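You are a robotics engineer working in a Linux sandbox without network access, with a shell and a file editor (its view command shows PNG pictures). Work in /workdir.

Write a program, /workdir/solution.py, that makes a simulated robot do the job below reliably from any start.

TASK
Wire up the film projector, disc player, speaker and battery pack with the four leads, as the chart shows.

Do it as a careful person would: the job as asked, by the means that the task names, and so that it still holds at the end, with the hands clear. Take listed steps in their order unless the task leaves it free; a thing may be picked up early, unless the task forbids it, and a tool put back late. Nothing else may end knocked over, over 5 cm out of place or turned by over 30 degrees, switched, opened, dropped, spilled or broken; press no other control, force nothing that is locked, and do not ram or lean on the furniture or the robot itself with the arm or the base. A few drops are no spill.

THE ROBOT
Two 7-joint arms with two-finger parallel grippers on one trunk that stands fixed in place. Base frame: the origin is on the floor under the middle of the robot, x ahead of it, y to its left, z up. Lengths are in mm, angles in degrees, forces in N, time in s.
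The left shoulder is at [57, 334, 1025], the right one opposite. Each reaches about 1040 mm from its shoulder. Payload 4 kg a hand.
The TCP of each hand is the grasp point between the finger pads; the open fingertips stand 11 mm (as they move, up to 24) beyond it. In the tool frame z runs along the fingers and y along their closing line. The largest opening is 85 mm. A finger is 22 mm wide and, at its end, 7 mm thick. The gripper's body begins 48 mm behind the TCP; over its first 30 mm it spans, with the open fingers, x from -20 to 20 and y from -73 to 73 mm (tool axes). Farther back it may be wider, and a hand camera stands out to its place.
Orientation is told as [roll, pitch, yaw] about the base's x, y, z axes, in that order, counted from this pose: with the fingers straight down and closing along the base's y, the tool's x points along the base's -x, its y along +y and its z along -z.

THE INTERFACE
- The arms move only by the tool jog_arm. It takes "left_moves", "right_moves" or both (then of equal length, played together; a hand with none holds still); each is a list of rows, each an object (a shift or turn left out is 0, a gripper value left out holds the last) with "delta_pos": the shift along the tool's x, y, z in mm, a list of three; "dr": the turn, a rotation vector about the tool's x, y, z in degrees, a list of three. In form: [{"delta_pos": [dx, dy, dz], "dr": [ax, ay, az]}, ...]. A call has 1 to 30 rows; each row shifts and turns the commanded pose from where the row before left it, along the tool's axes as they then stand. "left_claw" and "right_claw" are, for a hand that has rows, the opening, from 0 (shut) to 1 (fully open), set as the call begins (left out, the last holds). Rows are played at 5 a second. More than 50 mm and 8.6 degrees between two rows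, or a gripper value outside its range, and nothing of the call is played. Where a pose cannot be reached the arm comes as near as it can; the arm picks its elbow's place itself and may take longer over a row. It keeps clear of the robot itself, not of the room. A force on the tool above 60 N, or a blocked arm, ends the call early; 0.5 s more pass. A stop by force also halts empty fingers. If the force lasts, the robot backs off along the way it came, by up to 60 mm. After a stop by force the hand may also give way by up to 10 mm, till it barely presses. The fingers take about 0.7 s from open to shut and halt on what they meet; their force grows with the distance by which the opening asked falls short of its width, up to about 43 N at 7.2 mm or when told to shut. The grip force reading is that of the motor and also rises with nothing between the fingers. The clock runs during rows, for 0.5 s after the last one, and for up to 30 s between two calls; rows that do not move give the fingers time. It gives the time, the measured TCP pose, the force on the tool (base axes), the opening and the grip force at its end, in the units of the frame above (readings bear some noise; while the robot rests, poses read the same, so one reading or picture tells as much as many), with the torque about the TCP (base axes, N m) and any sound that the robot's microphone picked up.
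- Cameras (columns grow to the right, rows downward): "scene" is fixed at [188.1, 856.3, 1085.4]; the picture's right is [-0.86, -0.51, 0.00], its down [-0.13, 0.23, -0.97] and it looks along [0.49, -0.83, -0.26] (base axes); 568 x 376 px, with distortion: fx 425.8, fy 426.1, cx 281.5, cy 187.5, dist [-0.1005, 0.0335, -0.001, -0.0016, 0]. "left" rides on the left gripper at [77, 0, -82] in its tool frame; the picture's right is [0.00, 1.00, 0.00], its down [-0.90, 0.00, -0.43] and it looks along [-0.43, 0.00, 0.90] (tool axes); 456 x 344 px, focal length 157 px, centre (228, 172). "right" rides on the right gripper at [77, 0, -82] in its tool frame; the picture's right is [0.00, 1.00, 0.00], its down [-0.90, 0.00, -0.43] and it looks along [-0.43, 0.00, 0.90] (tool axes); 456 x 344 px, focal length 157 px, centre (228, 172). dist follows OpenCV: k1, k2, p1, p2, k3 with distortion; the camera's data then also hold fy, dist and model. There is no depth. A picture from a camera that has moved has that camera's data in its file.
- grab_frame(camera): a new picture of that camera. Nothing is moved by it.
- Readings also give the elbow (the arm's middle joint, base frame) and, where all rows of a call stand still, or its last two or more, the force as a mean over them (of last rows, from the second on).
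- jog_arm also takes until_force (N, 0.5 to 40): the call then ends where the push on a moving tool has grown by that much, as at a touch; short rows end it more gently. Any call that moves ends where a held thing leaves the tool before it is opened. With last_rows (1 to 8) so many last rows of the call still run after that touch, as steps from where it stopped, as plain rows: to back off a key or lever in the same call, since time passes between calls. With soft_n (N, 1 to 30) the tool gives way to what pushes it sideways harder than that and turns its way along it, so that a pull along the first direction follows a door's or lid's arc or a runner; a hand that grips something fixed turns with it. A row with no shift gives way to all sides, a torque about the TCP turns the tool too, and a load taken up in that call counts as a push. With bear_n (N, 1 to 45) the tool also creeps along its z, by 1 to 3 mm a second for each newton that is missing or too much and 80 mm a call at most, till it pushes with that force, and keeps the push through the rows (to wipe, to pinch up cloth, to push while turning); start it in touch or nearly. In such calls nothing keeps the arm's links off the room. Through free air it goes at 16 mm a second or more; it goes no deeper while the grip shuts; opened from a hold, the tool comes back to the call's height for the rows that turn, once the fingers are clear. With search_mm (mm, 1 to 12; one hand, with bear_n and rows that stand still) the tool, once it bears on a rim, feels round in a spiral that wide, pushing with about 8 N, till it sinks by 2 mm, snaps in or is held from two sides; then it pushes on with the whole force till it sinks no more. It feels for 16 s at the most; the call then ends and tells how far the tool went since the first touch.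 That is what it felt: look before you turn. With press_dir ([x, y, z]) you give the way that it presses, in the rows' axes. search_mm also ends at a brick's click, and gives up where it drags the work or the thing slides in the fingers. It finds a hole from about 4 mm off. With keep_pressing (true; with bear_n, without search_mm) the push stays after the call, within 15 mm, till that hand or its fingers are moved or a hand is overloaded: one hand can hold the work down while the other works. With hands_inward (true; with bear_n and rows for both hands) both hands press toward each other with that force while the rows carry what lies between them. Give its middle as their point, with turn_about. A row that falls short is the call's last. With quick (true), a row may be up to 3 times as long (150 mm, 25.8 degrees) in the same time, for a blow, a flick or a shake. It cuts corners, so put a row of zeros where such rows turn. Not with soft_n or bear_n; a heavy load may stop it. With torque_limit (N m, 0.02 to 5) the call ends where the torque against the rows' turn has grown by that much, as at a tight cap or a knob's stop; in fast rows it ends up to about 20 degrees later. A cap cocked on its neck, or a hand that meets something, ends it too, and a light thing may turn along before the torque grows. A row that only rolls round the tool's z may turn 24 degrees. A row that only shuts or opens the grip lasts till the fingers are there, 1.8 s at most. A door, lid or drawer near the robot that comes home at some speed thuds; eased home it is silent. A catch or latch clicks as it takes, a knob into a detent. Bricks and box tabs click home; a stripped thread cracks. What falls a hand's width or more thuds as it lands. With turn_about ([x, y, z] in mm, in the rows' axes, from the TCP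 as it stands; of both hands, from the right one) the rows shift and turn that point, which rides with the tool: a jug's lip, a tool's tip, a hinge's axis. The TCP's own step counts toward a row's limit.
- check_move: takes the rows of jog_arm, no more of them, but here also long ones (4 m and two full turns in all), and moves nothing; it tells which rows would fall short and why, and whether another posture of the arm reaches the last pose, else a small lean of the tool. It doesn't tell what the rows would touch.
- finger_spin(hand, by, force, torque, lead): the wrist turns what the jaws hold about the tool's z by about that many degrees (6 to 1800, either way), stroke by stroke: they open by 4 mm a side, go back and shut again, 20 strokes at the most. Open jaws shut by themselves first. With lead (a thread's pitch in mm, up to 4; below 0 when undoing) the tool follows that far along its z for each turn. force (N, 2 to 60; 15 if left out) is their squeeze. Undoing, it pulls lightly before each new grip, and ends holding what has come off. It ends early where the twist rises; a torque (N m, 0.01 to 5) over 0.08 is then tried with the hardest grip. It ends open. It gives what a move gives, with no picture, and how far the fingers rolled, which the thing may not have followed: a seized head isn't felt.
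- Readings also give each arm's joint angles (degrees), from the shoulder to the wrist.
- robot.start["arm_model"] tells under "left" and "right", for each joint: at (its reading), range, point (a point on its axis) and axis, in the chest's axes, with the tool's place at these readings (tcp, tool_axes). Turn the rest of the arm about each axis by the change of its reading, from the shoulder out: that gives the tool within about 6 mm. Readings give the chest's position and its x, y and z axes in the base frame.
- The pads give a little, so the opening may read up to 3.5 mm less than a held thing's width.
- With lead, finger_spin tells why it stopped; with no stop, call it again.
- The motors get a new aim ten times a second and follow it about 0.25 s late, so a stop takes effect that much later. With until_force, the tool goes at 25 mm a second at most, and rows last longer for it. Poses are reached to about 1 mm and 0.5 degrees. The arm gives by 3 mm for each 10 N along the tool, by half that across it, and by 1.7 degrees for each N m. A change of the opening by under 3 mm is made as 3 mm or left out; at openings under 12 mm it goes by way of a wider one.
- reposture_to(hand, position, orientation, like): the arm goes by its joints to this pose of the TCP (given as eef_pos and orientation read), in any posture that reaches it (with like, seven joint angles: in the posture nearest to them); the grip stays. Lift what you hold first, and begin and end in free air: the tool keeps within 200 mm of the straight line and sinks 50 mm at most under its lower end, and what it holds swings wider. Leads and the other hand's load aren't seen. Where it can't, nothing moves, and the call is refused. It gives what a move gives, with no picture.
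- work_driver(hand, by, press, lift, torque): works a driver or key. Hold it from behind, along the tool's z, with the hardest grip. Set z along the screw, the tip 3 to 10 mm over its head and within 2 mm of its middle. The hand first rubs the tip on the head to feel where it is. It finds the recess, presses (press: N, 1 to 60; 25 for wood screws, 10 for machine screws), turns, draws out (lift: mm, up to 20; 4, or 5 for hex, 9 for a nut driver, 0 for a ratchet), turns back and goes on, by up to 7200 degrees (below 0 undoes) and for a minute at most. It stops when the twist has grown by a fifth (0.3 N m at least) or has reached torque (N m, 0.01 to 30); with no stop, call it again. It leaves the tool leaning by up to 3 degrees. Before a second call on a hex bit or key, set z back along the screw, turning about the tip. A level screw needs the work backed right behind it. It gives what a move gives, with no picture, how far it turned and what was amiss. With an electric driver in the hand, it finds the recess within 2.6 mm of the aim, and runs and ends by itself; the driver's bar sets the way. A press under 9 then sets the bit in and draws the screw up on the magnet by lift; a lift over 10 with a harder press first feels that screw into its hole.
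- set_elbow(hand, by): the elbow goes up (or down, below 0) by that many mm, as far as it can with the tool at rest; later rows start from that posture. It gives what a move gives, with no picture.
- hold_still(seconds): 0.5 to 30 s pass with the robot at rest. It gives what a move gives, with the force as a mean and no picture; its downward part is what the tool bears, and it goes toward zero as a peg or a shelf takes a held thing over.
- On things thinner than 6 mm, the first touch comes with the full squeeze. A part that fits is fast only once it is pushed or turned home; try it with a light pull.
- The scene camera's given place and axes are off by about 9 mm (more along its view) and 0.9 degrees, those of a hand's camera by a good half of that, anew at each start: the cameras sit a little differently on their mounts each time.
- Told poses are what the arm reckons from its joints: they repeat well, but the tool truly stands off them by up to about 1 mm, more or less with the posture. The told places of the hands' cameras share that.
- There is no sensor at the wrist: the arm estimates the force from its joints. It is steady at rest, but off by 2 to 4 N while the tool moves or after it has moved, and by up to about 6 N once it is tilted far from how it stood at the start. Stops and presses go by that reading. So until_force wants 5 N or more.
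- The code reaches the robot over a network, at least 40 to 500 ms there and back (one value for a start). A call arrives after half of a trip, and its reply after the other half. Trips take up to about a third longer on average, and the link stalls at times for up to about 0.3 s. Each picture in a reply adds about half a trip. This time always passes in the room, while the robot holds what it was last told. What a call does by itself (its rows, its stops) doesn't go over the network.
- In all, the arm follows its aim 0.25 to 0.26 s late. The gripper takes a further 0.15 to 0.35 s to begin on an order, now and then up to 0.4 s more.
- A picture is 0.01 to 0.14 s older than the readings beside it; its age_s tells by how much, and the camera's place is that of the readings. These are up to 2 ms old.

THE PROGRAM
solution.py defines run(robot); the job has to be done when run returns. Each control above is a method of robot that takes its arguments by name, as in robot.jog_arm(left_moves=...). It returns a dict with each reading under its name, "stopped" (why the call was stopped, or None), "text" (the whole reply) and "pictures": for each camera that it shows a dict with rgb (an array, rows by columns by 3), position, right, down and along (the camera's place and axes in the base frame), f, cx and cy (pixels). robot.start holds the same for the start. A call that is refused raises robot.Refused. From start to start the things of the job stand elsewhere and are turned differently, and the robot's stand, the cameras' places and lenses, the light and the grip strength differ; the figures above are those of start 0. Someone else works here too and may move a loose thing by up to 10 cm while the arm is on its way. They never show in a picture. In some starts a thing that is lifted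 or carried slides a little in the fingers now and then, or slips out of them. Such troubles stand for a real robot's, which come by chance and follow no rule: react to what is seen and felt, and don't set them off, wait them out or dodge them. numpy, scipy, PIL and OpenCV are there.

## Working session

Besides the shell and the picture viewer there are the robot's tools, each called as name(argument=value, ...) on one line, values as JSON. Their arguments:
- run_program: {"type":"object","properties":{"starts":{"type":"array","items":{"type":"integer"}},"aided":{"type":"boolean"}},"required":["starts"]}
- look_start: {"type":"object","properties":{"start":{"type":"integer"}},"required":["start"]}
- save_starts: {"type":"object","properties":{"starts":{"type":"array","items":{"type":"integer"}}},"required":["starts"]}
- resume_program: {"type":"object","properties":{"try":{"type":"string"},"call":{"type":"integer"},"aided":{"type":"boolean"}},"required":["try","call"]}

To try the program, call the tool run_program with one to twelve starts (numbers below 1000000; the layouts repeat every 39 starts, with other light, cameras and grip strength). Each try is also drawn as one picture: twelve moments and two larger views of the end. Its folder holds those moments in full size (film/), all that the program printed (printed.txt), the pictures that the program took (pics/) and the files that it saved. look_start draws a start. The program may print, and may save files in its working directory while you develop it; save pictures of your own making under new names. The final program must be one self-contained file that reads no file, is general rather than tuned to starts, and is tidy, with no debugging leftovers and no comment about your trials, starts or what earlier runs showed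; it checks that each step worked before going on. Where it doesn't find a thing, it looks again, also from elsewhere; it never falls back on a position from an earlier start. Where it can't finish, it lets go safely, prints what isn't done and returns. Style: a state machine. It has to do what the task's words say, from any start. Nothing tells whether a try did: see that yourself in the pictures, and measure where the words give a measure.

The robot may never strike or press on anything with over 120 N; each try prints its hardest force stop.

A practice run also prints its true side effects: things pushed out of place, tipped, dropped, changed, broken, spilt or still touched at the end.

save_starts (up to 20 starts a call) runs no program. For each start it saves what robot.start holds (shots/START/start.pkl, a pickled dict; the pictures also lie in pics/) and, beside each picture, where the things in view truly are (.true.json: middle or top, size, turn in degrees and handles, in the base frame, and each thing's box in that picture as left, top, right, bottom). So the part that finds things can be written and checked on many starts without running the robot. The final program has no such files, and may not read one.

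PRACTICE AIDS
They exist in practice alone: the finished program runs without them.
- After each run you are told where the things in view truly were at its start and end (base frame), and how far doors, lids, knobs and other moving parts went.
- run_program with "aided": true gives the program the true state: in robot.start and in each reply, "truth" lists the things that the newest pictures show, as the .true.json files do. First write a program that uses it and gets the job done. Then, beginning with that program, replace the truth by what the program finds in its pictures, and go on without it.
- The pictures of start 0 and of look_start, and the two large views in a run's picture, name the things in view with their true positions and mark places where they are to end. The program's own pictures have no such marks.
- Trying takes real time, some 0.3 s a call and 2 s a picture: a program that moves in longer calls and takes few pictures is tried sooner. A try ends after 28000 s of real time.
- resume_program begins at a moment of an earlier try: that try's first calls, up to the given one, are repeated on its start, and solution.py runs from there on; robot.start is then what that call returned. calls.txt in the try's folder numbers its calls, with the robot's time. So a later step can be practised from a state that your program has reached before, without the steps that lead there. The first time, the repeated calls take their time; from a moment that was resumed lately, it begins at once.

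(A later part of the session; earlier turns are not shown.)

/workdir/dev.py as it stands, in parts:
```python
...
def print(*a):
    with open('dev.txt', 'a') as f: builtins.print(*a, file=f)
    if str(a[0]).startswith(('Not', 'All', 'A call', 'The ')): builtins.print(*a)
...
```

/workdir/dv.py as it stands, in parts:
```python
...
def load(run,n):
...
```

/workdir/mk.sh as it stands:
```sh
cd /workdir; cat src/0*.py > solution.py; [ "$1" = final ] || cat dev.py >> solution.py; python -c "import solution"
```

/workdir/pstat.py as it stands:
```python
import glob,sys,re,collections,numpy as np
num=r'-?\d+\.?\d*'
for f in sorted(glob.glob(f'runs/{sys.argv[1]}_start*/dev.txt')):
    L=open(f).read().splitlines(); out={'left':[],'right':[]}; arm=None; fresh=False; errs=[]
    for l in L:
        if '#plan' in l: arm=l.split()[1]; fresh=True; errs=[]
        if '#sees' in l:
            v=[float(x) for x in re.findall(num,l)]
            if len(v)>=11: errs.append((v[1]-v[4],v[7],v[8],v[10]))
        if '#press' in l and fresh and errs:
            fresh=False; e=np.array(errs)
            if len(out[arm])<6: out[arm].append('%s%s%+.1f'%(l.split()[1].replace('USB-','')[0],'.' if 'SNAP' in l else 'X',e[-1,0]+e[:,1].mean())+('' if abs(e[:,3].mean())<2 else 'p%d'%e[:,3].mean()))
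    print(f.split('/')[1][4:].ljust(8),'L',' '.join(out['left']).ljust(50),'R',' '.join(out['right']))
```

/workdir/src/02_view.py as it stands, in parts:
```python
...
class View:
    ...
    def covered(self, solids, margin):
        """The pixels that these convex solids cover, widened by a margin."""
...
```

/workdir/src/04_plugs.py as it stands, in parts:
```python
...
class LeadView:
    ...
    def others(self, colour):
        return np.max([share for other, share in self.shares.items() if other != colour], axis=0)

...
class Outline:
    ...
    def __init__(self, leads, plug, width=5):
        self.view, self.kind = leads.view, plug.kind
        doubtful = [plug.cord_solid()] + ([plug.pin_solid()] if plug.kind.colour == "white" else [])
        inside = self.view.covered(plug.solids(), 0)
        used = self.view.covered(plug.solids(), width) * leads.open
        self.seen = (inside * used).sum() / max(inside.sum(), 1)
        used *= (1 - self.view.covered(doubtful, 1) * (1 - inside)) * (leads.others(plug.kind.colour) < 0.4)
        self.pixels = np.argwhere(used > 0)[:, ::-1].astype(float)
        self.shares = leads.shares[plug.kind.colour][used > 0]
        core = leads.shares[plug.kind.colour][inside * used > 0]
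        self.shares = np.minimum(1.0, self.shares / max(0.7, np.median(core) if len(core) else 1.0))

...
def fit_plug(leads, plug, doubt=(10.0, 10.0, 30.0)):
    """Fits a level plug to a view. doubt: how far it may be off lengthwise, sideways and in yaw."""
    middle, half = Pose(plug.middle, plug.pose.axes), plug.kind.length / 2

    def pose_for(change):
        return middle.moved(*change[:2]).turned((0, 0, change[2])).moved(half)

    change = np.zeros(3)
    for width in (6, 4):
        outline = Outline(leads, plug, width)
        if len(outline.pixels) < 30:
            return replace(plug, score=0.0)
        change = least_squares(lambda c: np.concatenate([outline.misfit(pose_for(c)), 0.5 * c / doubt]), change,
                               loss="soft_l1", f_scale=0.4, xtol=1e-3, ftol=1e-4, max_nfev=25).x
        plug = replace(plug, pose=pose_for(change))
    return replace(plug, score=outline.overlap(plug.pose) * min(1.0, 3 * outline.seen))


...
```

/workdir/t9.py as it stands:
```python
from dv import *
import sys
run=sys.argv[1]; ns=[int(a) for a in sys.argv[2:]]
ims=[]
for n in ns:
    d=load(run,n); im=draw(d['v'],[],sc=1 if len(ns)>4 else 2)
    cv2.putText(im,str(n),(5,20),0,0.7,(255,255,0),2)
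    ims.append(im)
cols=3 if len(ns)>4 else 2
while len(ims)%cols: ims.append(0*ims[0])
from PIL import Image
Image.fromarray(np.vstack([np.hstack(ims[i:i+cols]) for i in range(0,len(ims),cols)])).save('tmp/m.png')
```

View /workdir/tmp/m.png

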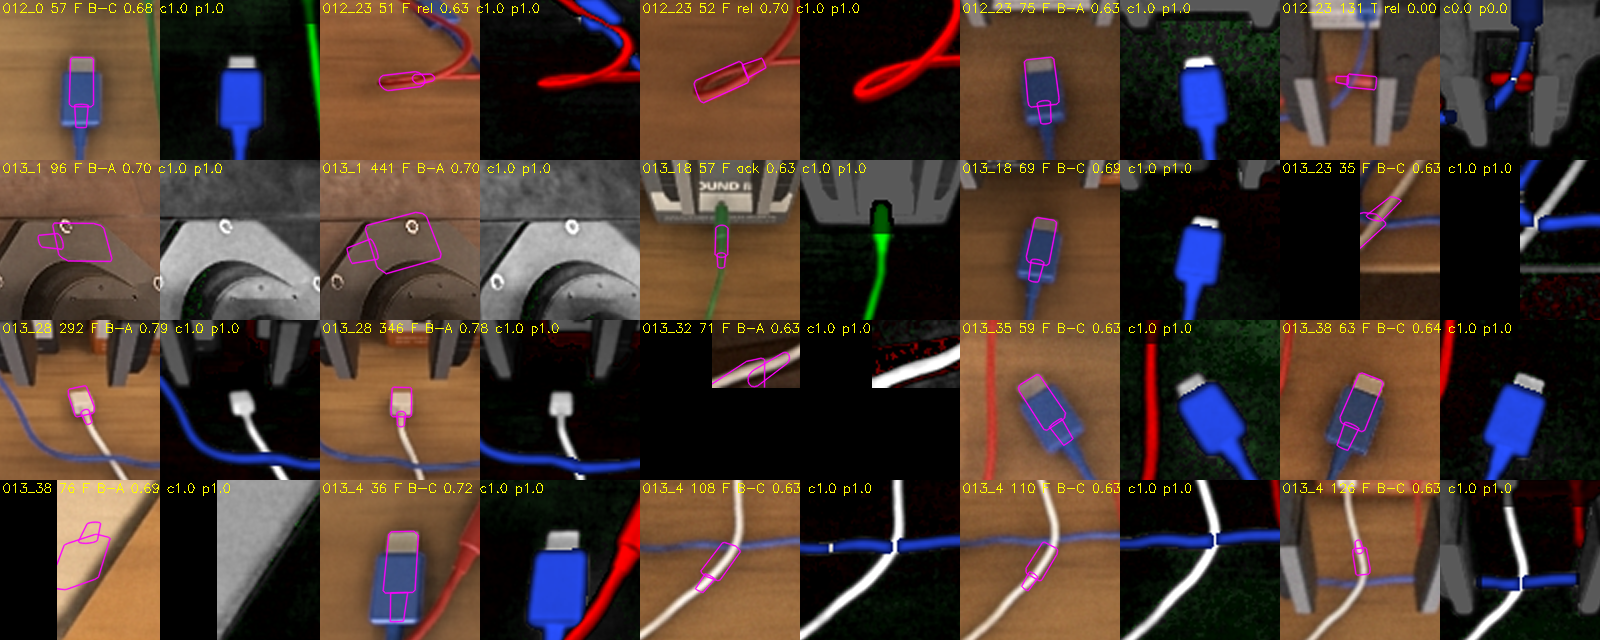

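```bash
cd /workdir && python3 - <<'E'
p='src/04_plugs.py'; s=open(p).read()
a='''        used *= (1 - self.view.covered(doubtful, 1) * (1 - inside)) * (leads.others(plug.kind.colour) < 0.4)
'''
b=a+'''        self.bare = (inside * used).sum() / max(self.seen * inside.sum(), 1)         # not under another lead
'''
assert a in s; s=s.replace(a,b)
a="min(1.0, 3 * outline.seen))"; b="min(1.0, 3 * outline.seen) * min(1.0, 2 * outline.bare))"
assert a in s; s=s.replace(a,b)
open(p,'w').write(s)
E
python3 - <<'E'
import pickle,glob,numpy as np
last=None;k=0
for f in sorted(glob.glob('/workdir/runs/013_start28/v*.pkl')):
    d=pickle.load(open(f,'rb'))
    s=[(np.round(t['centre']).astype(int).tolist(),round(t['yaw']+90),t['tilt']) for t in d['truth'] if t['name']=='white plug' and t['size'][0]==17]
    if s and s!=last and d['state'] in('choose','approach'): print(f[-7:-4],d['state'],s,[x for x in d['filled'] if '5 V' in x[1]]); last=s; k+=1
    if k>14: break
E
```

```text
043 choose [([656, 389, 745], -15, 90)] []
129 choose [([658, 391, 745], 6, 90)] []
146 choose [([665, 235, 745], -9, 90)] []
153 choose [([666, 236, 745], -15, 90)] []
170 choose [([668, 230, 748], -10, 79)] []
187 choose [([657, 304, 747], -26, 82)] []
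204 choose [([659, 308, 747], -25, 82)] []
221 choose [([666, 307, 749], 6, 72)] []
238 choose [([672, 317, 749], -24, 73)] []
255 choose [([662, 305, 751], 8, 65)] []
272 choose [([674, 315, 750], -31, 69)] []
292 choose [([663, 304, 752], 10, 62)] []
309 choose [([675, 318, 751], -32, 67)] []
326 choose [([676, 320, 751], -32, 67)] []
343 choose [([677, 321, 751], -30, 67)] []
```

```bash
cd /workdir && grep -n "bare" src/04_plugs.py && diff dev.py dev_full.py && sh mk.sh && python3 -c "import solution" && python3 -m pyflakes solution.py 2>&1 | head; cat sum.py; cat lay.py | head -20
```

```text
166:        self.bare = (inside * used).sum() / max(self.seen * inside.sum(), 1)         # not under another lead
206:    return replace(plug, score=outline.overlap(plug.pose) * min(1.0, 3 * outline.seen) * min(1.0, 2 * outline.bare))
python3.13: No module named pyflakes
import glob,sys,re,collections
for f in sorted(glob.glob(f'runs/{sys.argv[1]}_start*/dev.txt')):
    L=open(f).read().splitlines()
    ev=collections.Counter(l for l in L if not l.startswith('  #') and 'plugged in' not in l)
    print(f.split('/')[1], L[-1][-12:], '|', L[-2][:60])
    for l,c in ev.items(): print('    ',c,l[:110])
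    for l in L:
        if 'SHORT' in l or ('#press' in l and ('FAIL' in l or 'stopped' in l)): print('      ',l[3:int(sys.argv[2]) if len(sys.argv)>2 else 170])
import json,glob,numpy as np
for s in range(39):
    T={}
    for f in glob.glob(f'shots/{s}/**/*.true.json',recursive=True):
        j=json.load(open(f))
        for t in (j if isinstance(j,list) else j.get('things',j.get('truth'))):
            T[(t['name'],tuple(np.round(t['centre'])))]=t
    out=[]
    for c in ('white','blue','red','green'):
        out.append(c[0]+':'+' '.join('%s(%d,%d)'%({13:'C',17:'A'}.get(t['size'][0],''),*t['centre'][:2]) for k,t in sorted(T.items(),key=lambda kt:-kt[0][1][1]) if k[0]==c+' plug'))
    f=[t for k,t in T.items() if k[0]=='film projector']
    print(s,[(int(t['centre'][0]-80),int(t['centre'][1]+95)) for t in f],' '.join(out))
```

run_program(starts=[2,3,5,6,8,9,10,11,13,14,15,17], aided=true)

```text
start 2: the program ran to its end; ended at 484 s after 394 calls; force stops 0; side effects: none; picture: runs/015_start2/film.png
truly, at the start (base frame, mm): white lead middle [512.0, 346.0, 742.0]; white plug middle [597.0, 424.0, 744.0], turned -85.0 degrees; white plug middle [611.0, 285.0, 745.0], turned -85.0 degrees; blue lead middle [450.0, -26.0, 741.0]; blue plug middle [569.0, 96.0, 746.0], turned -96.0 degrees; blue plug middle [539.0, -172.0, 746.0], turned -96.0 degrees; red lead middle [524.0, -23.0, 742.0]; red plug middle [621.0, -18.0, 746.0], turned -114.0 degrees; red plug middle [584.0, -100.0, 746.0], turned -114.0 degrees; green lead middle [527.0, -287.0, 742.0]; green plug middle [627.0, -261.0, 745.0], turned -104.0 degrees; green plug middle [602.0, -358.0, 745.0], turned -104.0 degrees; battery pack middle [760.0, 130.0, 788.0],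 turned -90.0 degrees; disc player middle [760.0, 320.0, 774.0], turned -90.0 degrees
truly, at the end (base frame, mm): white lead middle [571.0, 256.0, 761.0]; white plug middle [647.0, 358.0, 776.0], turned -87.0 degrees; white plug middle [665.0, 163.0, 776.0], turned -90.0 degrees; blue lead middle [574.0, 78.0, 757.0]; blue plug middle [649.0, 262.0, 778.0], turned -70.0 degrees; blue plug middle [666.0, -63.0, 776.0], turned -90.0 degrees; red lead middle [581.0, 51.0, 761.0]; red plug middle [666.0, 97.0, 776.0], turned -90.0 degrees; red plug middle [666.0, 0.0, 776.0], turned -90.0 degrees; green lead middle [581.0, -249.0, 760.0]; green plug middle [667.0, -190.0, 776.0], turned -90.0 degrees
All four leads are plugged in.

start 3: the program ran to its end; ended at 501 s after 343 calls; force stops 0; side effects: none; picture: runs/015_start3/film.png
truly, at the start (base frame, mm): white lead middle [494.0, 297.0, 742.0]; white plug middle [573.0, 381.0, 744.0], turned -80.0 degrees; white plug middle [597.0, 244.0, 745.0], turned -80.0 degrees; blue lead middle [425.0, 93.0, 735.0]; blue plug middle [569.0, 184.0, 746.0], turned -110.0 degrees; blue plug middle [478.0, -70.0, 746.0], turned -110.0 degrees; red lead middle [544.0, -161.0, 742.0]; red plug middle [639.0, -139.0, 746.0], turned -105.0 degrees; red plug middle [616.0, -226.0, 746.0], turned -105.0 degrees; green lead middle [487.0, -360.0, 742.0]; green plug middle [539.0, -271.0, 745.0], turned -59.0 degrees; green plug middle [590.0, -357.0, 745.0], turned -59.0 degrees; battery pack middle [760.0, 130.0, 788.0], turned -90.0 degrees; disc player middle [757.0, 322.0, 774.0], turned -91.0 degrees
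truly, at the end (base frame, mm): white lead middle [584.0, 266.0, 757.0]; white plug middle [665.0, 368.0, 776.0], turned -90.0 degrees; white plug middle [665.0, 163.0, 776.0], turned -90.0 degrees; blue lead middle [579.0, 104.0, 754.0]; blue plug middle [666.0, 277.0, 776.0], turned -86.0 degrees; blue plug middle [666.0, -63.0, 776.0], turned -90.0 degrees; red lead middle [581.0, 50.0, 761.0]; red plug middle [666.0, 97.0, 776.0], turned -90.0 degrees; red plug middle [666.0, 0.0, 776.0], turned -90.0 degrees; green lead middle [582.0, -250.0, 760.0]; green plug middle [669.0, -190.0, 776.0], turned -90.0 degrees; green plug middle [669.0, -315.0, 776.0], turned -90.0 degrees; speaker middle [761.0, -315.0, 825.0], turned -90.0 degrees
All four leads are plugged in.

start 5: the program ran to its end; ended at 581 s after 346 calls; force stops 0; side effects: none; picture: runs/015_start5/film.png
truly, at the start (base frame, mm): white lead middle [463.0, 421.0, 742.0]; white plug middle [561.0, 482.0, 744.0], turned -95.0 degrees; white plug middle [550.0, 343.0, 745.0], turned -95.0 degrees; blue lead middle [416.0, 168.0, 731.0]; blue plug middle [541.0, 282.0, 746.0], turned -100.0 degrees; blue plug middle [492.0, 17.0, 746.0], turned -99.0 degrees; red lead middle [533.0, -38.0, 742.0]; red plug middle [628.0, -11.0, 746.0], turned -101.0 degrees; red plug middle [608.0, -99.0, 746.0], turned -101.0 degrees; green lead middle [455.0, -227.0, 742.0]; green plug middle [530.0, -157.0, 745.0], turned -76.0 degrees; green plug middle [555.0, -254.0, 745.0], turned -76.0 degrees; battery pack middle [748.0, 232.0, 788.0], turned -91.0 degrees; speaker middle [760.0, -215.0, 825.0], turned -90.0 degrees; disc player middle [757.0, 422.0, 774.0], turned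 -92.0 degrees
truly, at the end (base frame, mm): white lead middle [576.0, 366.0, 763.0]; white plug middle [664.0, 466.0, 775.0], turned -88.0 degrees; white plug middle [656.0, 265.0, 777.0], turned -90.0 degrees; blue lead middle [573.0, 209.0, 758.0]; blue plug middle [666.0, 376.0, 776.0], turned -88.0 degrees; blue plug middle [666.0, 37.0, 776.0], turned -90.0 degrees; red lead middle [577.0, 149.0, 757.0]; red plug middle [656.0, 199.0, 775.0], turned -90.0 degrees; red plug middle [665.0, 100.0, 776.0], turned -89.0 degrees; green lead middle [580.0, -153.0, 763.0]; green plug middle [668.0, -90.0, 776.0], turned -90.0 degrees; green plug middle [668.0, -215.0, 776.0], turned -90.0 degrees; disc player middle [761.0, 422.0, 774.0], turned -90.0 degrees
All four leads are plugged in.

start 6: the program ran to its end; ended at 352 s after 321 calls; force stops 0; side effects: none; picture: runs/015_start6/film.png
truly, at the start (base frame, mm): white lead middle [456.0, 311.0, 742.0]; white plug middle [529.0, 402.0, 744.0], turned -76.0 degrees; white plug middle [564.0, 266.0, 745.0], turned -76.0 degrees; blue lead middle [468.0, 89.0, 742.0]; blue plug middle [584.0, 215.0, 746.0], turned -95.0 degrees; blue plug middle [562.0, -54.0, 746.0], turned -95.0 degrees; red lead middle [503.0, -145.0, 744.0]; red plug middle [596.0, -115.0, 746.0], turned -100.0 degrees; red plug middle [581.0, -203.0, 746.0], turned -100.0 degrees; green lead middle [533.0, -212.0, 742.0]; green plug middle [627.0, -169.0, 745.0], turned -95.0 degrees; green plug middle [619.0, -269.0, 745.0], turned -95.0 degrees; speaker middle [760.0, -315.0, 825.0], turned -90.0 degrees; film projector middle [771.0, -95.0, 788.0], turned -90.0 degrees; battery pack middle [760.0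, 130.0, 788.0], turned -90.0 degrees
truly, at the end (base frame, mm): white lead middle [582.0, 263.0, 759.0]; white plug middle [665.0, 365.0, 776.0], turned -90.0 degrees; white plug middle [665.0, 164.0, 776.0], turned -93.0 degrees; blue lead middle [580.0, 106.0, 753.0]; blue plug middle [666.0, 275.0, 776.0], turned -90.0 degrees; blue plug middle [666.0, -62.0, 776.0], turned -90.0 degrees; red lead middle [581.0, 48.0, 761.0]; red plug middle [664.0, 97.0, 776.0], turned -89.0 degrees; red plug middle [666.0, 0.0, 776.0], turned -90.0 degrees; green lead middle [581.0, -253.0, 762.0]; green plug middle [668.0, -190.0, 776.0], turned -90.0 degrees; green plug middle [669.0, -315.0, 775.0], turned -89.0 degrees
All four leads are plugged in.

start 8: the program ran to its end; ended at 449 s after 371 calls; force stops 0; side effects: none; picture: runs/015_start8/film.png
truly, at the start (base frame, mm): white lead middle [475.0, 318.0, 742.0]; white plug middle [532.0, 419.0, 744.0], turned -67.0 degrees; white plug middle [588.0, 290.0, 745.0], turned -67.0 degrees; blue lead middle [458.0, 53.0, 742.0]; blue plug middle [505.0, 217.0, 746.0], turned -68.0 degrees; blue plug middle [606.0, -33.0, 746.0], turned -68.0 degrees; red lead middle [520.0, -164.0, 742.0]; red plug middle [598.0, -105.0, 746.0], turned -80.0 degrees; red plug middle [613.0, -194.0, 746.0], turned -80.0 degrees; green lead middle [510.0, -275.0, 742.0]; green plug middle [607.0, -238.0, 745.0], turned -98.0 degrees; green plug middle [592.0, -337.0, 745.0], turned -98.0 degrees; battery pack middle [760.0, 130.0, 788.0], turned -90.0 degrees; speaker middle [760.0, -315.0, 825.0], turned -90.0 degrees
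truly, at the end (base frame, mm): white lead middle [582.0, 261.0, 760.0]; white plug middle [665.0, 366.0, 776.0], turned -90.0 degrees; white plug middle [666.0, 163.0, 776.0], turned -90.0 degrees; blue lead middle [580.0, 106.0, 753.0]; blue plug middle [666.0, 275.0, 776.0], turned -90.0 degrees; blue plug middle [666.0, -62.0, 776.0], turned -90.0 degrees; red lead middle [580.0, 49.0, 759.0]; red plug middle [663.0, 97.0, 775.0], turned -89.0 degrees; red plug middle [666.0, 0.0, 776.0], turned -90.0 degrees; green lead middle [581.0, -251.0, 761.0]; green plug middle [667.0, -190.0, 776.0], turned -90.0 degrees; green plug middle [669.0, -315.0, 776.0], turned -89.0 degrees
All four leads are plugged in.

start 9: the program ran to its end; ended at 377 s after 326 calls; force stops 0; side effects: none; picture: runs/015_start9/film.png
truly, at the start (base frame, mm): white lead middle [412.0, 300.0, 739.0]; white plug middle [485.0, 389.0, 744.0], turned -77.0 degrees; white plug middle [518.0, 253.0, 745.0], turned -77.0 degrees; blue lead middle [447.0, 96.0, 740.0]; blue plug middle [580.0, 203.0, 746.0], turned -103.0 degrees; blue plug middle [518.0, -59.0, 746.0], turned -103.0 degrees; red lead middle [512.0, -134.0, 742.0]; red plug middle [607.0, -110.0, 746.0], turned -103.0 degrees; red plug middle [586.0, -197.0, 746.0], turned -103.0 degrees; green lead middle [483.0, -313.0, 742.0]; green plug middle [572.0, -261.0, 745.0], turned -89.0 degrees; green plug middle [575.0, -361.0, 745.0], turned -89.0 degrees; speaker middle [760.0, -315.0, 825.0], turned -90.0 degrees; film projector middle [771.0, -95.0, 788.0], turned -90.0 degrees
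truly, at the end (base frame, mm): white lead middle [582.0, 263.0, 759.0]; white plug middle [665.0, 367.0, 776.0], turned -89.0 degrees; white plug middle [665.0, 164.0, 776.0], turned -92.0 degrees; blue lead middle [581.0, 106.0, 753.0]; blue plug middle [666.0, 277.0, 776.0], turned -89.0 degrees; blue plug middle [666.0, -63.0, 776.0], turned -90.0 degrees; red lead middle [581.0, 49.0, 761.0]; red plug middle [665.0, 97.0, 776.0], turned -89.0 degrees; red plug middle [667.0, 0.0, 776.0], turned -90.0 degrees; green lead middle [581.0, -250.0, 761.0]; green plug middle [668.0, -190.0, 776.0], turned -90.0 degrees
All four leads are plugged in.

start 10: the program ran to its end; ended at 636 s after 532 calls; force stops 1, the hardest at 60 N; side effects: none; picture: runs/015_start10/film.png
truly, at the start (base frame, mm): white lead middle [508.0, 350.0, 742.0]; white plug middle [599.0, 422.0, 744.0], turned -89.0 degrees; white plug middle [602.0, 282.0, 745.0], turned -89.0 degrees; blue lead middle [482.0, 69.0, 742.0]; blue plug middle [591.0, 200.0, 746.0], turned -92.0 degrees; blue plug middle [583.0, -70.0, 746.0], turned -92.0 degrees; red lead middle [484.0, -171.0, 742.0]; red plug middle [565.0, -117.0, 746.0], turned -84.0 degrees; red plug middle [575.0, -206.0, 746.0], turned -84.0 degrees; green lead middle [505.0, -280.0, 742.0]; green plug middle [607.0, -262.0, 745.0], turned -109.0 degrees; green plug middle [574.0, -357.0, 745.0], turned -109.0 degrees; battery pack middle [760.0, 130.0, 788.0], turned -90.0 degrees; disc player middle [760.0, 320.0, 774.0], turned -90.0 degrees
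truly, at the end (base frame, mm): white lead middle [578.0, 261.0, 760.0]; white plug middle [660.0, 362.0, 776.0], turned -87.0 degrees; white plug middle [666.0, 164.0, 776.0], turned -91.0 degrees; blue lead middle [582.0, 99.0, 753.0]; blue plug middle [664.0, 272.0, 777.0], turned -88.0 degrees; blue plug middle [666.0, -63.0, 776.0], turned -90.0 degrees; red lead middle [582.0, 48.0, 760.0]; red plug middle [667.0, 97.0, 776.0], turned -90.0 degrees; red plug middle [667.0, 0.0, 775.0], turned -90.0 degrees; green lead middle [582.0, -249.0, 761.0]; green plug middle [669.0, -190.0, 776.0], turned -90.0 degrees; green plug middle [669.0, -315.0, 776.0], turned -90.0 degrees
All four leads are plugged in.

start 11: the program ran to its end; ended at 544 s after 338 calls; force stops 0; side effects: none; picture: runs/015_start11/film.png
truly, at the start (base frame, mm): white lead middle [498.0, 437.0, 742.0]; white plug middle [614.0, 440.0, 744.0], turned -126.0 degrees; white plug middle [533.0, 326.0, 745.0], turned -126.0 degrees; blue lead middle [478.0, 110.0, 742.0]; blue plug middle [619.0, 207.0, 746.0], turned -108.0 degrees; blue plug middle [538.0, -50.0, 746.0], turned -108.0 degrees; red lead middle [513.0, -148.0, 742.0]; red plug middle [598.0, -101.0, 746.0], turned -89.0 degrees; red plug middle [600.0, -191.0, 746.0], turned -89.0 degrees; green lead middle [464.0, -279.0, 742.0]; green plug middle [564.0, -253.0, 745.0], turned -104.0 degrees; green plug middle [539.0, -349.0, 745.0], turned -104.0 degrees; battery pack middle [760.0, 130.0, 788.0], turned -90.0 degrees; disc player middle [760.0, 320.0, 774.0], turned -90.0 degrees; film projector middle [771.0, -95.0, 788.0], turned -90.0 degrees; speaker middle [760.0, -315.0, 825.0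], turned -90.0 degrees
truly, at the end (base frame, mm): white lead middle [582.0, 263.0, 762.0]; white plug middle [665.0, 365.0, 776.0], turned -90.0 degrees; white plug middle [666.0, 163.0, 776.0], turned -90.0 degrees; blue lead middle [579.0, 106.0, 753.0]; blue plug middle [666.0, 275.0, 776.0], turned -90.0 degrees; blue plug middle [665.0, -63.0, 776.0], turned -90.0 degrees; red lead middle [581.0, 49.0, 759.0]; red plug middle [666.0, 96.0, 775.0], turned -89.0 degrees; red plug middle [665.0, 0.0, 776.0], turned -90.0 degrees; green lead middle [582.0, -249.0, 760.0]; green plug middle [669.0, -190.0, 776.0], turned -90.0 degrees; green plug middle [669.0, -315.0, 776.0], turned -90.0 degrees
All four leads are plugged in.

start 13: the program ran to its end; ended at 425 s after 344 calls; force stops 0; side effects: none; picture: runs/015_start13/film.png
truly, at the start (base frame, mm): white lead middle [533.0, 283.0, 744.0]; white plug middle [628.0, 351.0, 744.0], turned -91.0 degrees; white plug middle [625.0, 211.0, 745.0], turned -92.0 degrees; blue lead middle [510.0, 187.0, 742.0]; blue plug middle [654.0, 281.0, 746.0], turned -109.0 degrees; blue plug middle [569.0, 25.0, 746.0], turned -109.0 degrees; red lead middle [598.0, -93.0, 742.0]; red plug middle [688.0, -57.0, 746.0], turned -96.0 degrees; red plug middle [679.0, -146.0, 746.0], turned -96.0 degrees; green lead middle [541.0, -282.0, 742.0]; green plug middle [624.0, -222.0, 745.0], turned -83.0 degrees; green plug middle [637.0, -321.0, 745.0], turned -83.0 degrees; speaker middle [810.0, -265.0, 825.0], turned -90.0 degrees; film projector middle [821.0, -45.0, 788.0], turned -90.0 degrees
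truly, at the end (base frame, mm): white lead middle [631.0, 314.0, 765.0]; white plug middle [715.0, 415.0, 776.0], turned -90.0 degrees; white plug middle [715.0, 213.0, 777.0], turned -90.0 degrees; blue lead middle [627.0, 158.0, 756.0]; blue plug middle [716.0, 326.0, 776.0], turned -90.0 degrees; blue plug middle [716.0, -12.0, 776.0], turned -91.0 degrees; red lead middle [633.0, 100.0, 758.0]; red plug middle [717.0, 147.0, 776.0], turned -90.0 degrees; red plug middle [716.0, 51.0, 776.0], turned -90.0 degrees; green lead middle [630.0, -199.0, 762.0]; green plug middle [717.0, -139.0, 776.0], turned -90.0 degrees; green plug middle [718.0, -265.0, 776.0], turned -90.0 degrees
All four leads are plugged in.

start 14: the program ran to its end; ended at 375 s after 324 calls; force stops 0; side effects: none; picture: runs/015_start14/film.png
truly, at the start (base frame, mm): white lead middle [458.0, 407.0, 742.0]; white plug middle [541.0, 487.0, 744.0], turned -84.0 degrees; white plug middle [558.0, 348.0, 745.0], turned -83.0 degrees; blue lead middle [486.0, 195.0, 742.0]; blue plug middle [636.0, 276.0, 746.0], turned -114.0 degrees; blue plug middle [528.0, 29.0, 746.0], turned -114.0 degrees; red lead middle [523.0, -79.0, 742.0]; red plug middle [616.0, -50.0, 746.0], turned -100.0 degrees; red plug middle [600.0, -138.0, 746.0], turned -100.0 degrees; green lead middle [515.0, -235.0, 742.0]; green plug middle [618.0, -246.0, 745.0], turned -125.0 degrees; green plug middle [561.0, -328.0, 745.0], turned -125.0 degrees; speaker middle [757.0, -265.0, 825.0], turned -91.0 degrees; film projector middle [771.0, -45.0, 788.0], turned -90.0 degrees; battery pack middle [760.0, 180.0, 788.0], turned -90.0 degrees; disc player middle [760.0, 370.0,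 774.0], turned -90.0 degrees
truly, at the end (base frame, mm): white lead middle [581.0, 314.0, 763.0]; white plug middle [665.0, 415.0, 776.0], turned -90.0 degrees; white plug middle [664.0, 213.0, 776.0], turned -90.0 degrees; blue lead middle [580.0, 156.0, 753.0]; blue plug middle [666.0, 325.0, 776.0], turned -90.0 degrees; blue plug middle [666.0, -13.0, 776.0], turned -90.0 degrees; red lead middle [582.0, 100.0, 760.0]; red plug middle [666.0, 147.0, 775.0], turned -90.0 degrees; green lead middle [581.0, -198.0, 760.0]; green plug middle [669.0, -140.0, 776.0], turned -90.0 degrees; green plug middle [668.0, -264.0, 776.0], turned -92.0 degrees; disc player middle [761.0, 370.0, 774.0], turned -90.0 degrees
All four leads are plugged in.

start 15: the program ran to its end; ended at 437 s after 392 calls; force stops 0; side effects: none; picture: runs/015_start15/film.png
truly, at the start (base frame, mm): white lead middle [516.0, 391.0, 742.0]; white plug middle [624.0, 432.0, 744.0], turned -107.0 degrees; white plug middle [585.0, 297.0, 745.0], turned -107.0 degrees; blue lead middle [535.0, 79.0, 743.0]; blue plug middle [629.0, 221.0, 746.0], turned -85.0 degrees; blue plug middle [653.0, -47.0, 746.0], turned -87.0 degrees; red lead middle [555.0, -39.0, 742.0]; red plug middle [647.0, -8.0, 746.0], turned -99.0 degrees; red plug middle [634.0, -97.0, 746.0], turned -99.0 degrees; green lead middle [605.0, -295.0, 742.0]; green plug middle [677.0, -221.0, 745.0], turned -73.0 degrees; green plug middle [706.0, -317.0, 745.0], turned -73.0 degrees; battery pack middle [780.0, 228.0, 788.0], turned -90.0 degrees
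truly, at the end (base frame, mm): white lead middle [617.0, 369.0, 757.0]; white plug middle [714.0, 462.0, 775.0], turned -82.0 degrees; white plug middle [685.0, 261.0, 777.0], turned -92.0 degrees; blue lead middle [624.0, 205.0, 762.0]; blue plug middle [716.0, 375.0, 776.0], turned -89.0 degrees; blue plug middle [716.0, 37.0, 776.0], turned -90.0 degrees; red lead middle [619.0, 138.0, 757.0]; red plug middle [687.0, 194.0, 775.0], turned -89.0 degrees; red plug middle [716.0, 100.0, 775.0], turned -90.0 degrees; green lead middle [630.0, -149.0, 760.0]; green plug middle [717.0, -89.0, 776.0], turned -90.0 degrees; green plug middle [718.0, -215.0, 776.0], turned -90.0 degrees
All four leads are plugged in.

start 17: the program ran to its end; ended at 371 s after 332 calls; force stops 0; side effects: none; picture: runs/015_start17/film.png
truly, at the start (base frame, mm): white lead middle [512.0, 411.0, 742.0]; white plug middle [622.0, 445.0, 744.0], turned -110.0 degrees; white plug middle [576.0, 313.0, 745.0], turned -110.0 degrees; blue lead middle [495.0, 106.0, 739.0]; blue plug middle [582.0, 254.0, 746.0], turned -83.0 degrees; blue plug middle [616.0, -14.0, 746.0], turned -83.0 degrees; red lead middle [598.0, -69.0, 742.0]; red plug middle [685.0, -16.0, 746.0], turned -92.0 degrees; red plug middle [681.0, -106.0, 746.0], turned -92.0 degrees; green lead middle [556.0, -218.0, 742.0]; green plug middle [658.0, -202.0, 745.0], turned -110.0 degrees; green plug middle [623.0, -296.0, 745.0], turned -110.0 degrees
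truly, at the end (base frame, mm): white lead middle [625.0, 312.0, 763.0]; white plug middle [714.0, 415.0, 776.0], turned -89.0 degrees; white plug middle [700.0, 209.0, 776.0], turned -87.0 degrees; blue lead middle [629.0, 156.0, 753.0]; blue plug middle [716.0, 325.0, 776.0], turned -90.0 degrees; blue plug middle [715.0, -12.0, 776.0], turned -91.0 degrees; red lead middle [625.0, 83.0, 760.0]; red plug middle [701.0, 144.0, 776.0], turned -89.0 degrees; red plug middle [715.0, 51.0, 776.0], turned -90.0 degrees; green lead middle [632.0, -198.0, 759.0]; green plug middle [718.0, -139.0, 776.0], turned -90.0 degrees
All four leads are plugged in.
```

```bash
cd /workdir; python3 sum.py 015 150 | cut -c1-170; python3 pstat.py 015; ls runs/015_start2 | grep -v pkl
```

```text
015_start10  v129 t=636  | All four leads are plugged in.
     1 19 V of the battery pack: the plug stopped after 14.3 mm
     2 19 V of the battery pack: the plug isn't in the socket
     1 19 V IN of the film projector: the plug has slid in the fingers
     1 19 V IN of the film projector: the plug is laid down to be taken anew
     1 5 V of the battery pack: the plug is laid down to be taken anew
     1 19 V of the battery pack: the plug stopped after 8.7 mm
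     1 VIDEO OUT of the disc player: the plug has come out
       press barrel FAIL   maxF 31 lat [ 2.4 12.7] off [0.8 1.8] -0.7:3 -0.2:4 0.2:9 2.1:11 2.5:12 3.1:16 5.0:18 5.4:22 6.1:24 9.8:23 12.6:24 14.3:25 14.5
       MOVE SHORT left [652.4  97.1 798.9   0.3  25.7  -0.1] [658.9  97.4 799.2   0.3  26.4  -0.2] [10.  -1.1 -1.1] 
       MOVE SHORT left [632.2 197.7 824.8   0.   -0.    0. ] [626.8 195.6 823.2   0.   -0.7   0.1] [-0.9  1.4  1.3] 
       MOVE SHORT left [608.4 217.3 833.1  -0.   -0.    0. ] [610.9 233.3 827.9   1.3   0.1   1.3] [ 4.4 19.1 -9.2] 
       MOVE SHORT left [608.4 217.3 785.1  -0.   -0.    0. ] [611.  222.  795.4   0.3   0.8   0.5] [ 5.3 25.1  4.7] 
       MOVE SHORT left [608.4 217.3 771.1  -0.   -0.    0. ] [602.2 194.6 767.7  -1.4  -0.4  -2. ] [-0.4  3.2  2.9] 
       press barrel FAIL   maxF 26 lat [4.5 4.6] off [0.2 2.1] 0.0:3 1.2:6 1.1:12 2.9:13 3.5:16 4.3:20 4.6:21 6.8:25 7.8:25 8.2:25 8.4:25 8.5:26 8.7:25 8.
015_start11 E v88 t=544  | All four leads are plugged in.
     1 SOUND IN of the speaker: the plug has slid in the fingers
     1 SOUND IN of the speaker: the plug is laid down to be taken anew
015_start13 E v88 t=425  | All four leads are plugged in.
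     1 5 V of the battery pack: the plug is laid down to be taken anew
015_start14 E v85 t=375  | All four leads are plugged in.
015_start15  v108 t=437  | All four leads are plugged in.
     1 VIDEO IN of the film projector: the plug isn't where it seemed to be
     1 VIDEO IN of the film projector: the plug is laid down to be taken anew
     1 5 V of the battery pack: the plug is laid down to be taken anew
015_start17 E v91 t=371  | All four leads are plugged in.
015_start2  v102 t=484  | All four leads are plugged in.
     1 VIDEO OUT of the disc player: the plug is laid down to be taken anew
     2 5 V of the battery pack: the plug is laid down to be taken anew
       MOVE SHORT left [534.9 231.  768.2 -11.2  -0.    0. ] [541.8 236.2 769.2 -11.    0.6   0.4] [11.7  6.6  3. ] 
       MOVE SHORT left [574.3 172.1 830.5  -3.   -0.    0. ] [572.2 180.3 823.3  -2.5  -0.8   0.8] [ 7.5 17.5 -5.4] 
       MOVE SHORT left [574.3 172.1 768.5  -3.   -0.    0. ] [574.8 168.4 774.5  -3.    0.6  -0.2] [ 4.4 13.8  4.1] 
       MOVE SHORT left [574.3 172.1 830.5  -3.   -0.    0. ] [570.9 165.  829.6  -3.7  -0.3  -0.6] [ 2.3  4.2 -2.6] 
015_start3 E v86 t=501  | All four leads are plugged in.
     1 5 V of the battery pack: the plug is laid down to be taken anew
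015_start5 E v87 t=581  | All four leads are plugged in.
     1 5 V of the battery pack: the plug is laid down to be taken anew
015_start6 E v83 t=352  | All four leads are plugged in.
015_start8 E v96 t=449  | All four leads are plugged in.
     1 19 V of the battery pack: the plug stopped after 12.5 mm
       press barrel FAIL   maxF 25 lat [1.9 6.9] off [0.6 2.4] 0.0:0 0.9:2 3.1:6 4.2:8 4.5:12 4.8:17 5.9:18 6.4:22 8.6:22 11.0:24 11.2:25 11.2:25 11.5:25 
       MOVE SHORT left [651.6  97.  800.2   0.7  18.7  -0.1] [658.9  97.3 800.4   0.7  19.6  -0.1] [9.5 1.  0. ] 
       MOVE SHORT left [638.9  97.2 860.4   0.7  19.6  -0.1] [633.5  97.1 857.5   0.7  18.6  -0.1] [ 1.5  0.1 -1.3] 
       press barrel FAIL   maxF 27 lat [2.9 3.7] off [0.8 2.2] -2.5:3 -2.3:8 -2.2:12 -2.0:16 -1.9:20 -1.3:24 0.5:26 3.7:26 5.9:27 6.0:-2
015_start9 E v82 t=377  | All four leads are plugged in.
start10  L bX+1.1 H.+0.7 C.-0.2 A.+0.4 bX-0.1 b.-0.2          R j.+1.0 j.+0.0 H.+0.5 b.+0.3
start11  L b.-0.1 H.-0.4 C.-0.8 A.-0.4                        R b.+0.3 j.+0.7 j.+1.1 H.+0.7
start13  L b.+0.7 H.+1.0 C.-1.5 A.-0.5p3                      R b.-0.1 j.+0.8 j.+1.0 H.+1.6
start14  L b.+0.5 H.+1.3 C.-0.4 A.+0.6                        R b.-0.1 j.+0.2 j.-0.0 H.+0.7
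start15  L b.-0.8 H.+0.5 C.-0.5 A.+0.4p4 H.+0.3               R b.+0.3 j.+1.5 j.+0.5
start17  L b.+0.3 H.+1.0 H.+0.3 C.-0.5 A.+0.4                 R b.-0.0 j.+0.4 j.-0.3
start2   L b.+0.7 H.+0.4 C.-0.5 A.+0.0                        R b.+0.5 j.-0.0 j.-0.2 H.-0.5
start3   L H.+0.2 C.-1.1 A.-0.6                               R b.-0.1 b.-0.4 j.+0.2 j.-0.2 H.-0.1
start5   L b.+0.7 H.+0.4 C.-0.2 A.-0.2p3                      R b.-0.2 j.-0.7 j.-0.6 H.-0.5
start6   L H.+0.3 A.-0.3 C.+0.8                               R b.+0.0 b.-0.6p5 j.+0.2 j.-0.2 H.+0.2
start8   L bX+0.8 H.+0.3 A.+0.1 C.+0.5                        R b.+0.0 j.+0.8 j.+0.3 H.+1.0
start9   L H.-0.2 A.+0.1 C.+0.6                               R b.+0.2 b.-0.2 j.+0.8 j.+0.1 H.+0.1
calls.txt
dev.txt
film
film.png
pics
printed.txt
solution.py
```

View /workdir/runs/015_start2/film.png

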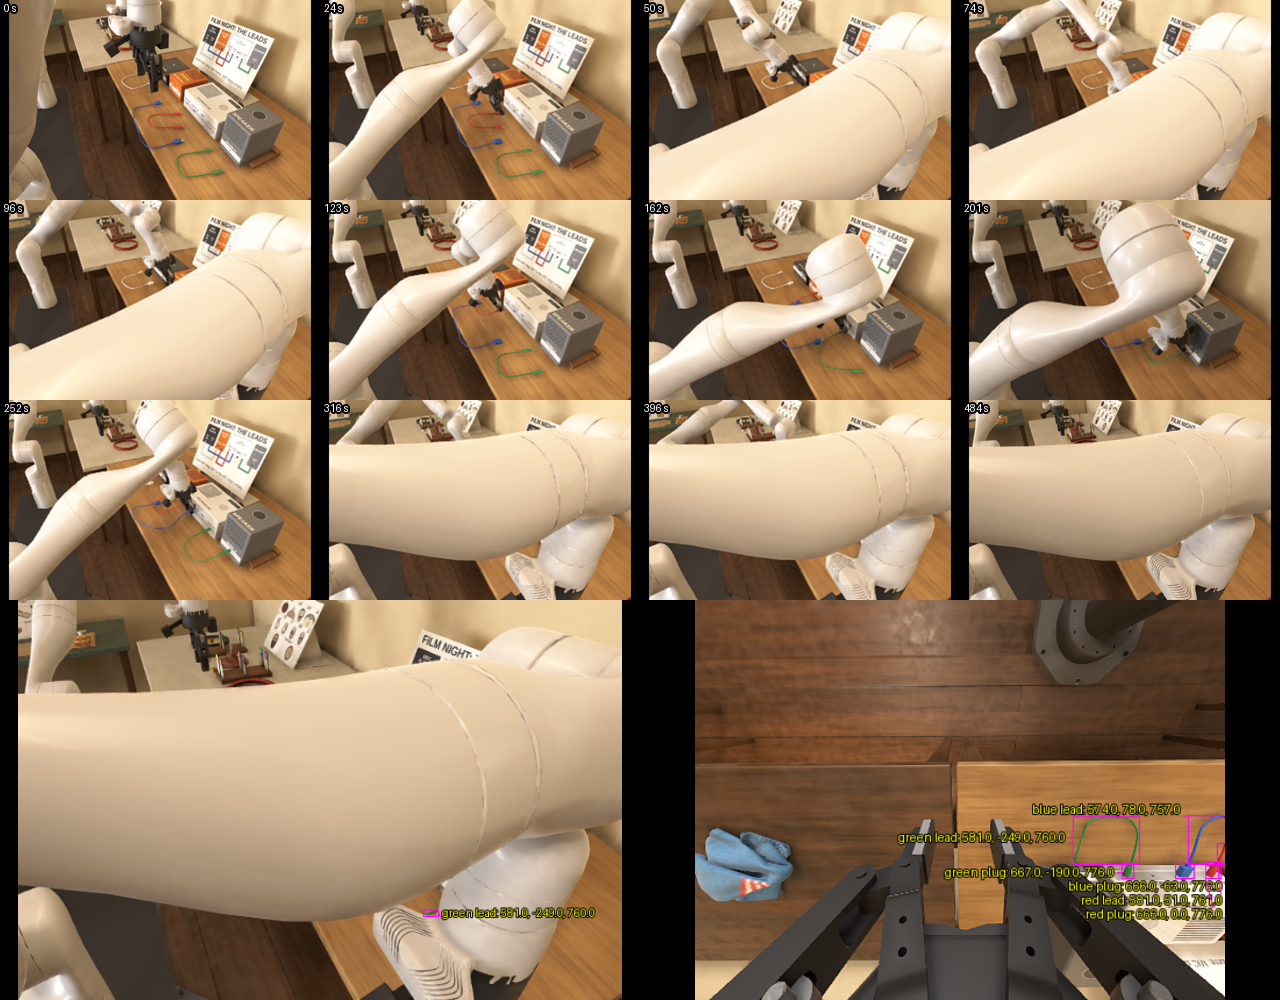

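```bash
cd /workdir && tail -n 42 runs/015_start2/dev.txt | cut -c1-190 | grep -v '#sees\|#hold'; python3 t9.py 015_start2 77 78 79 80 81 82 83 84 85 99 101 102
```

```text
  #grip -> SIGHT v71 t=336 left
  #press USB-C SNAP snap  maxF 16 lat [2.7 3.9] off [0.2 0.2] -0.4:4 0.4:9 1.4:12 3.5:12 5.8:16 5.8:4
  #push -> RELEASE v74 t=350 left
5 V IN of the disc player: plugged in
  #search white [('USB-A', array([612., 284.]), 9, 0.86)]
  #plan left SHIFT [-13.   0.] 5.199999999999999 3 3 [611.1 284.7 769.3   9.3  -0. ]
  #grip -> LAY_DOWN v77 t=367 left
5 V of the battery pack: the plug is laid down to be taken anew
  #lay_down -> CHOOSE v77 t=376 left
  #search white [('USB-A', array([613.3, 218.5]), -10, 0.83)]
  #plan left TUG [-57.    1.3] 0.5 4 4 [569.6 226.4 764.7 -11.2  -0. ]
  #grip -> LAY_DOWN v81 t=396 left
  #MOVE SHORT left [534.9 231.  768.2 -11.2  -0.    0. ] [541.8 236.2 769.2 -11.    0.6   0.4] [11.7  6.6  3. ] 
  #MOVE SHORT left [574.3 172.1 830.5  -3.   -0.    0. ] [572.2 180.3 823.3  -2.5  -0.8   0.8] [ 7.5 17.5 -5.4] 
  #MOVE SHORT left [574.3 172.1 768.5  -3.   -0.    0. ] [574.8 168.4 774.5  -3.    0.6  -0.2] [ 4.4 13.8  4.1] 
  #MOVE SHORT left [574.3 172.1 830.5  -3.   -0.    0. ] [570.9 165.  829.6  -3.7  -0.3  -0.6] [ 2.3  4.2 -2.6] 
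5 V of the battery pack: the plug is laid down to be taken anew
  #lay_down -> CHOOSE v81 t=408 left
  #search white [('USB-A', array([590.3, 223.8]), -15, 0.84)]
  #plan left PLUG_IN [-14.5   0. ] 0.8 6 6 [580.2 225.9 767.2 -16.5  20. ]
  #grip -> SIGHT v85 t=422 left
  #press USB-A SNAP snap  maxF 15 lat [3.7 2.9] off [0.8 0.4] -0.3:1 1.3:5 2.6:9 3.5:12 5.2:15 8.0:14 8.0:0
  #push -> RELEASE v88 t=438 left
5 V of the battery pack: plugged in
  #seated SOUND IN of the speaker v89 (array([-0.1, -0.5,  0. ]), 0.65, 'true-est [ 3.4 -0.8  0.2] dyaw 0 dpitch -1')
  #seated SOUND OUT of the film projector v90 (array([ 0.5, -0.6,  0. ]), 0.88, 'true-est [ 0.9 -0.2  0.2] dyaw -0 dpitch 0')
  #seated VIDEO IN of the film projector v91 (array([ 0.9, -0.5,  0. ]), 0.92, 'true-est [ 2.4 -0.3  0.2] dyaw -0 dpitch -1')
  #seated 19 V IN of the film projector v92 (array([ 1.2, -0.8,  0. ]), 0.87, 'true-est [1.8 0.  0.2] dyaw -0 dpitch -1')
  #seated 19 V of the battery pack v93 (array([0.1, 0.4, 0. ]), 0.89, 'true-est [1.1 0.  0.2] dyaw 0 dpitch 0')
  #seated 5 V of the battery pack v94 (array([-2.4,  0.2,  0. ]), 0.84, 'true-est [1.2 0.2 0.2] dyaw 1 dpitch 0')
  #seated VIDEO OUT of the disc player v95 None
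  #seated 5 V IN of the disc player v99 None
  #inspect -> FINISH v102 t=481 
All four leads are plugged in.
  #finish -> DONE v102 t=484 
```

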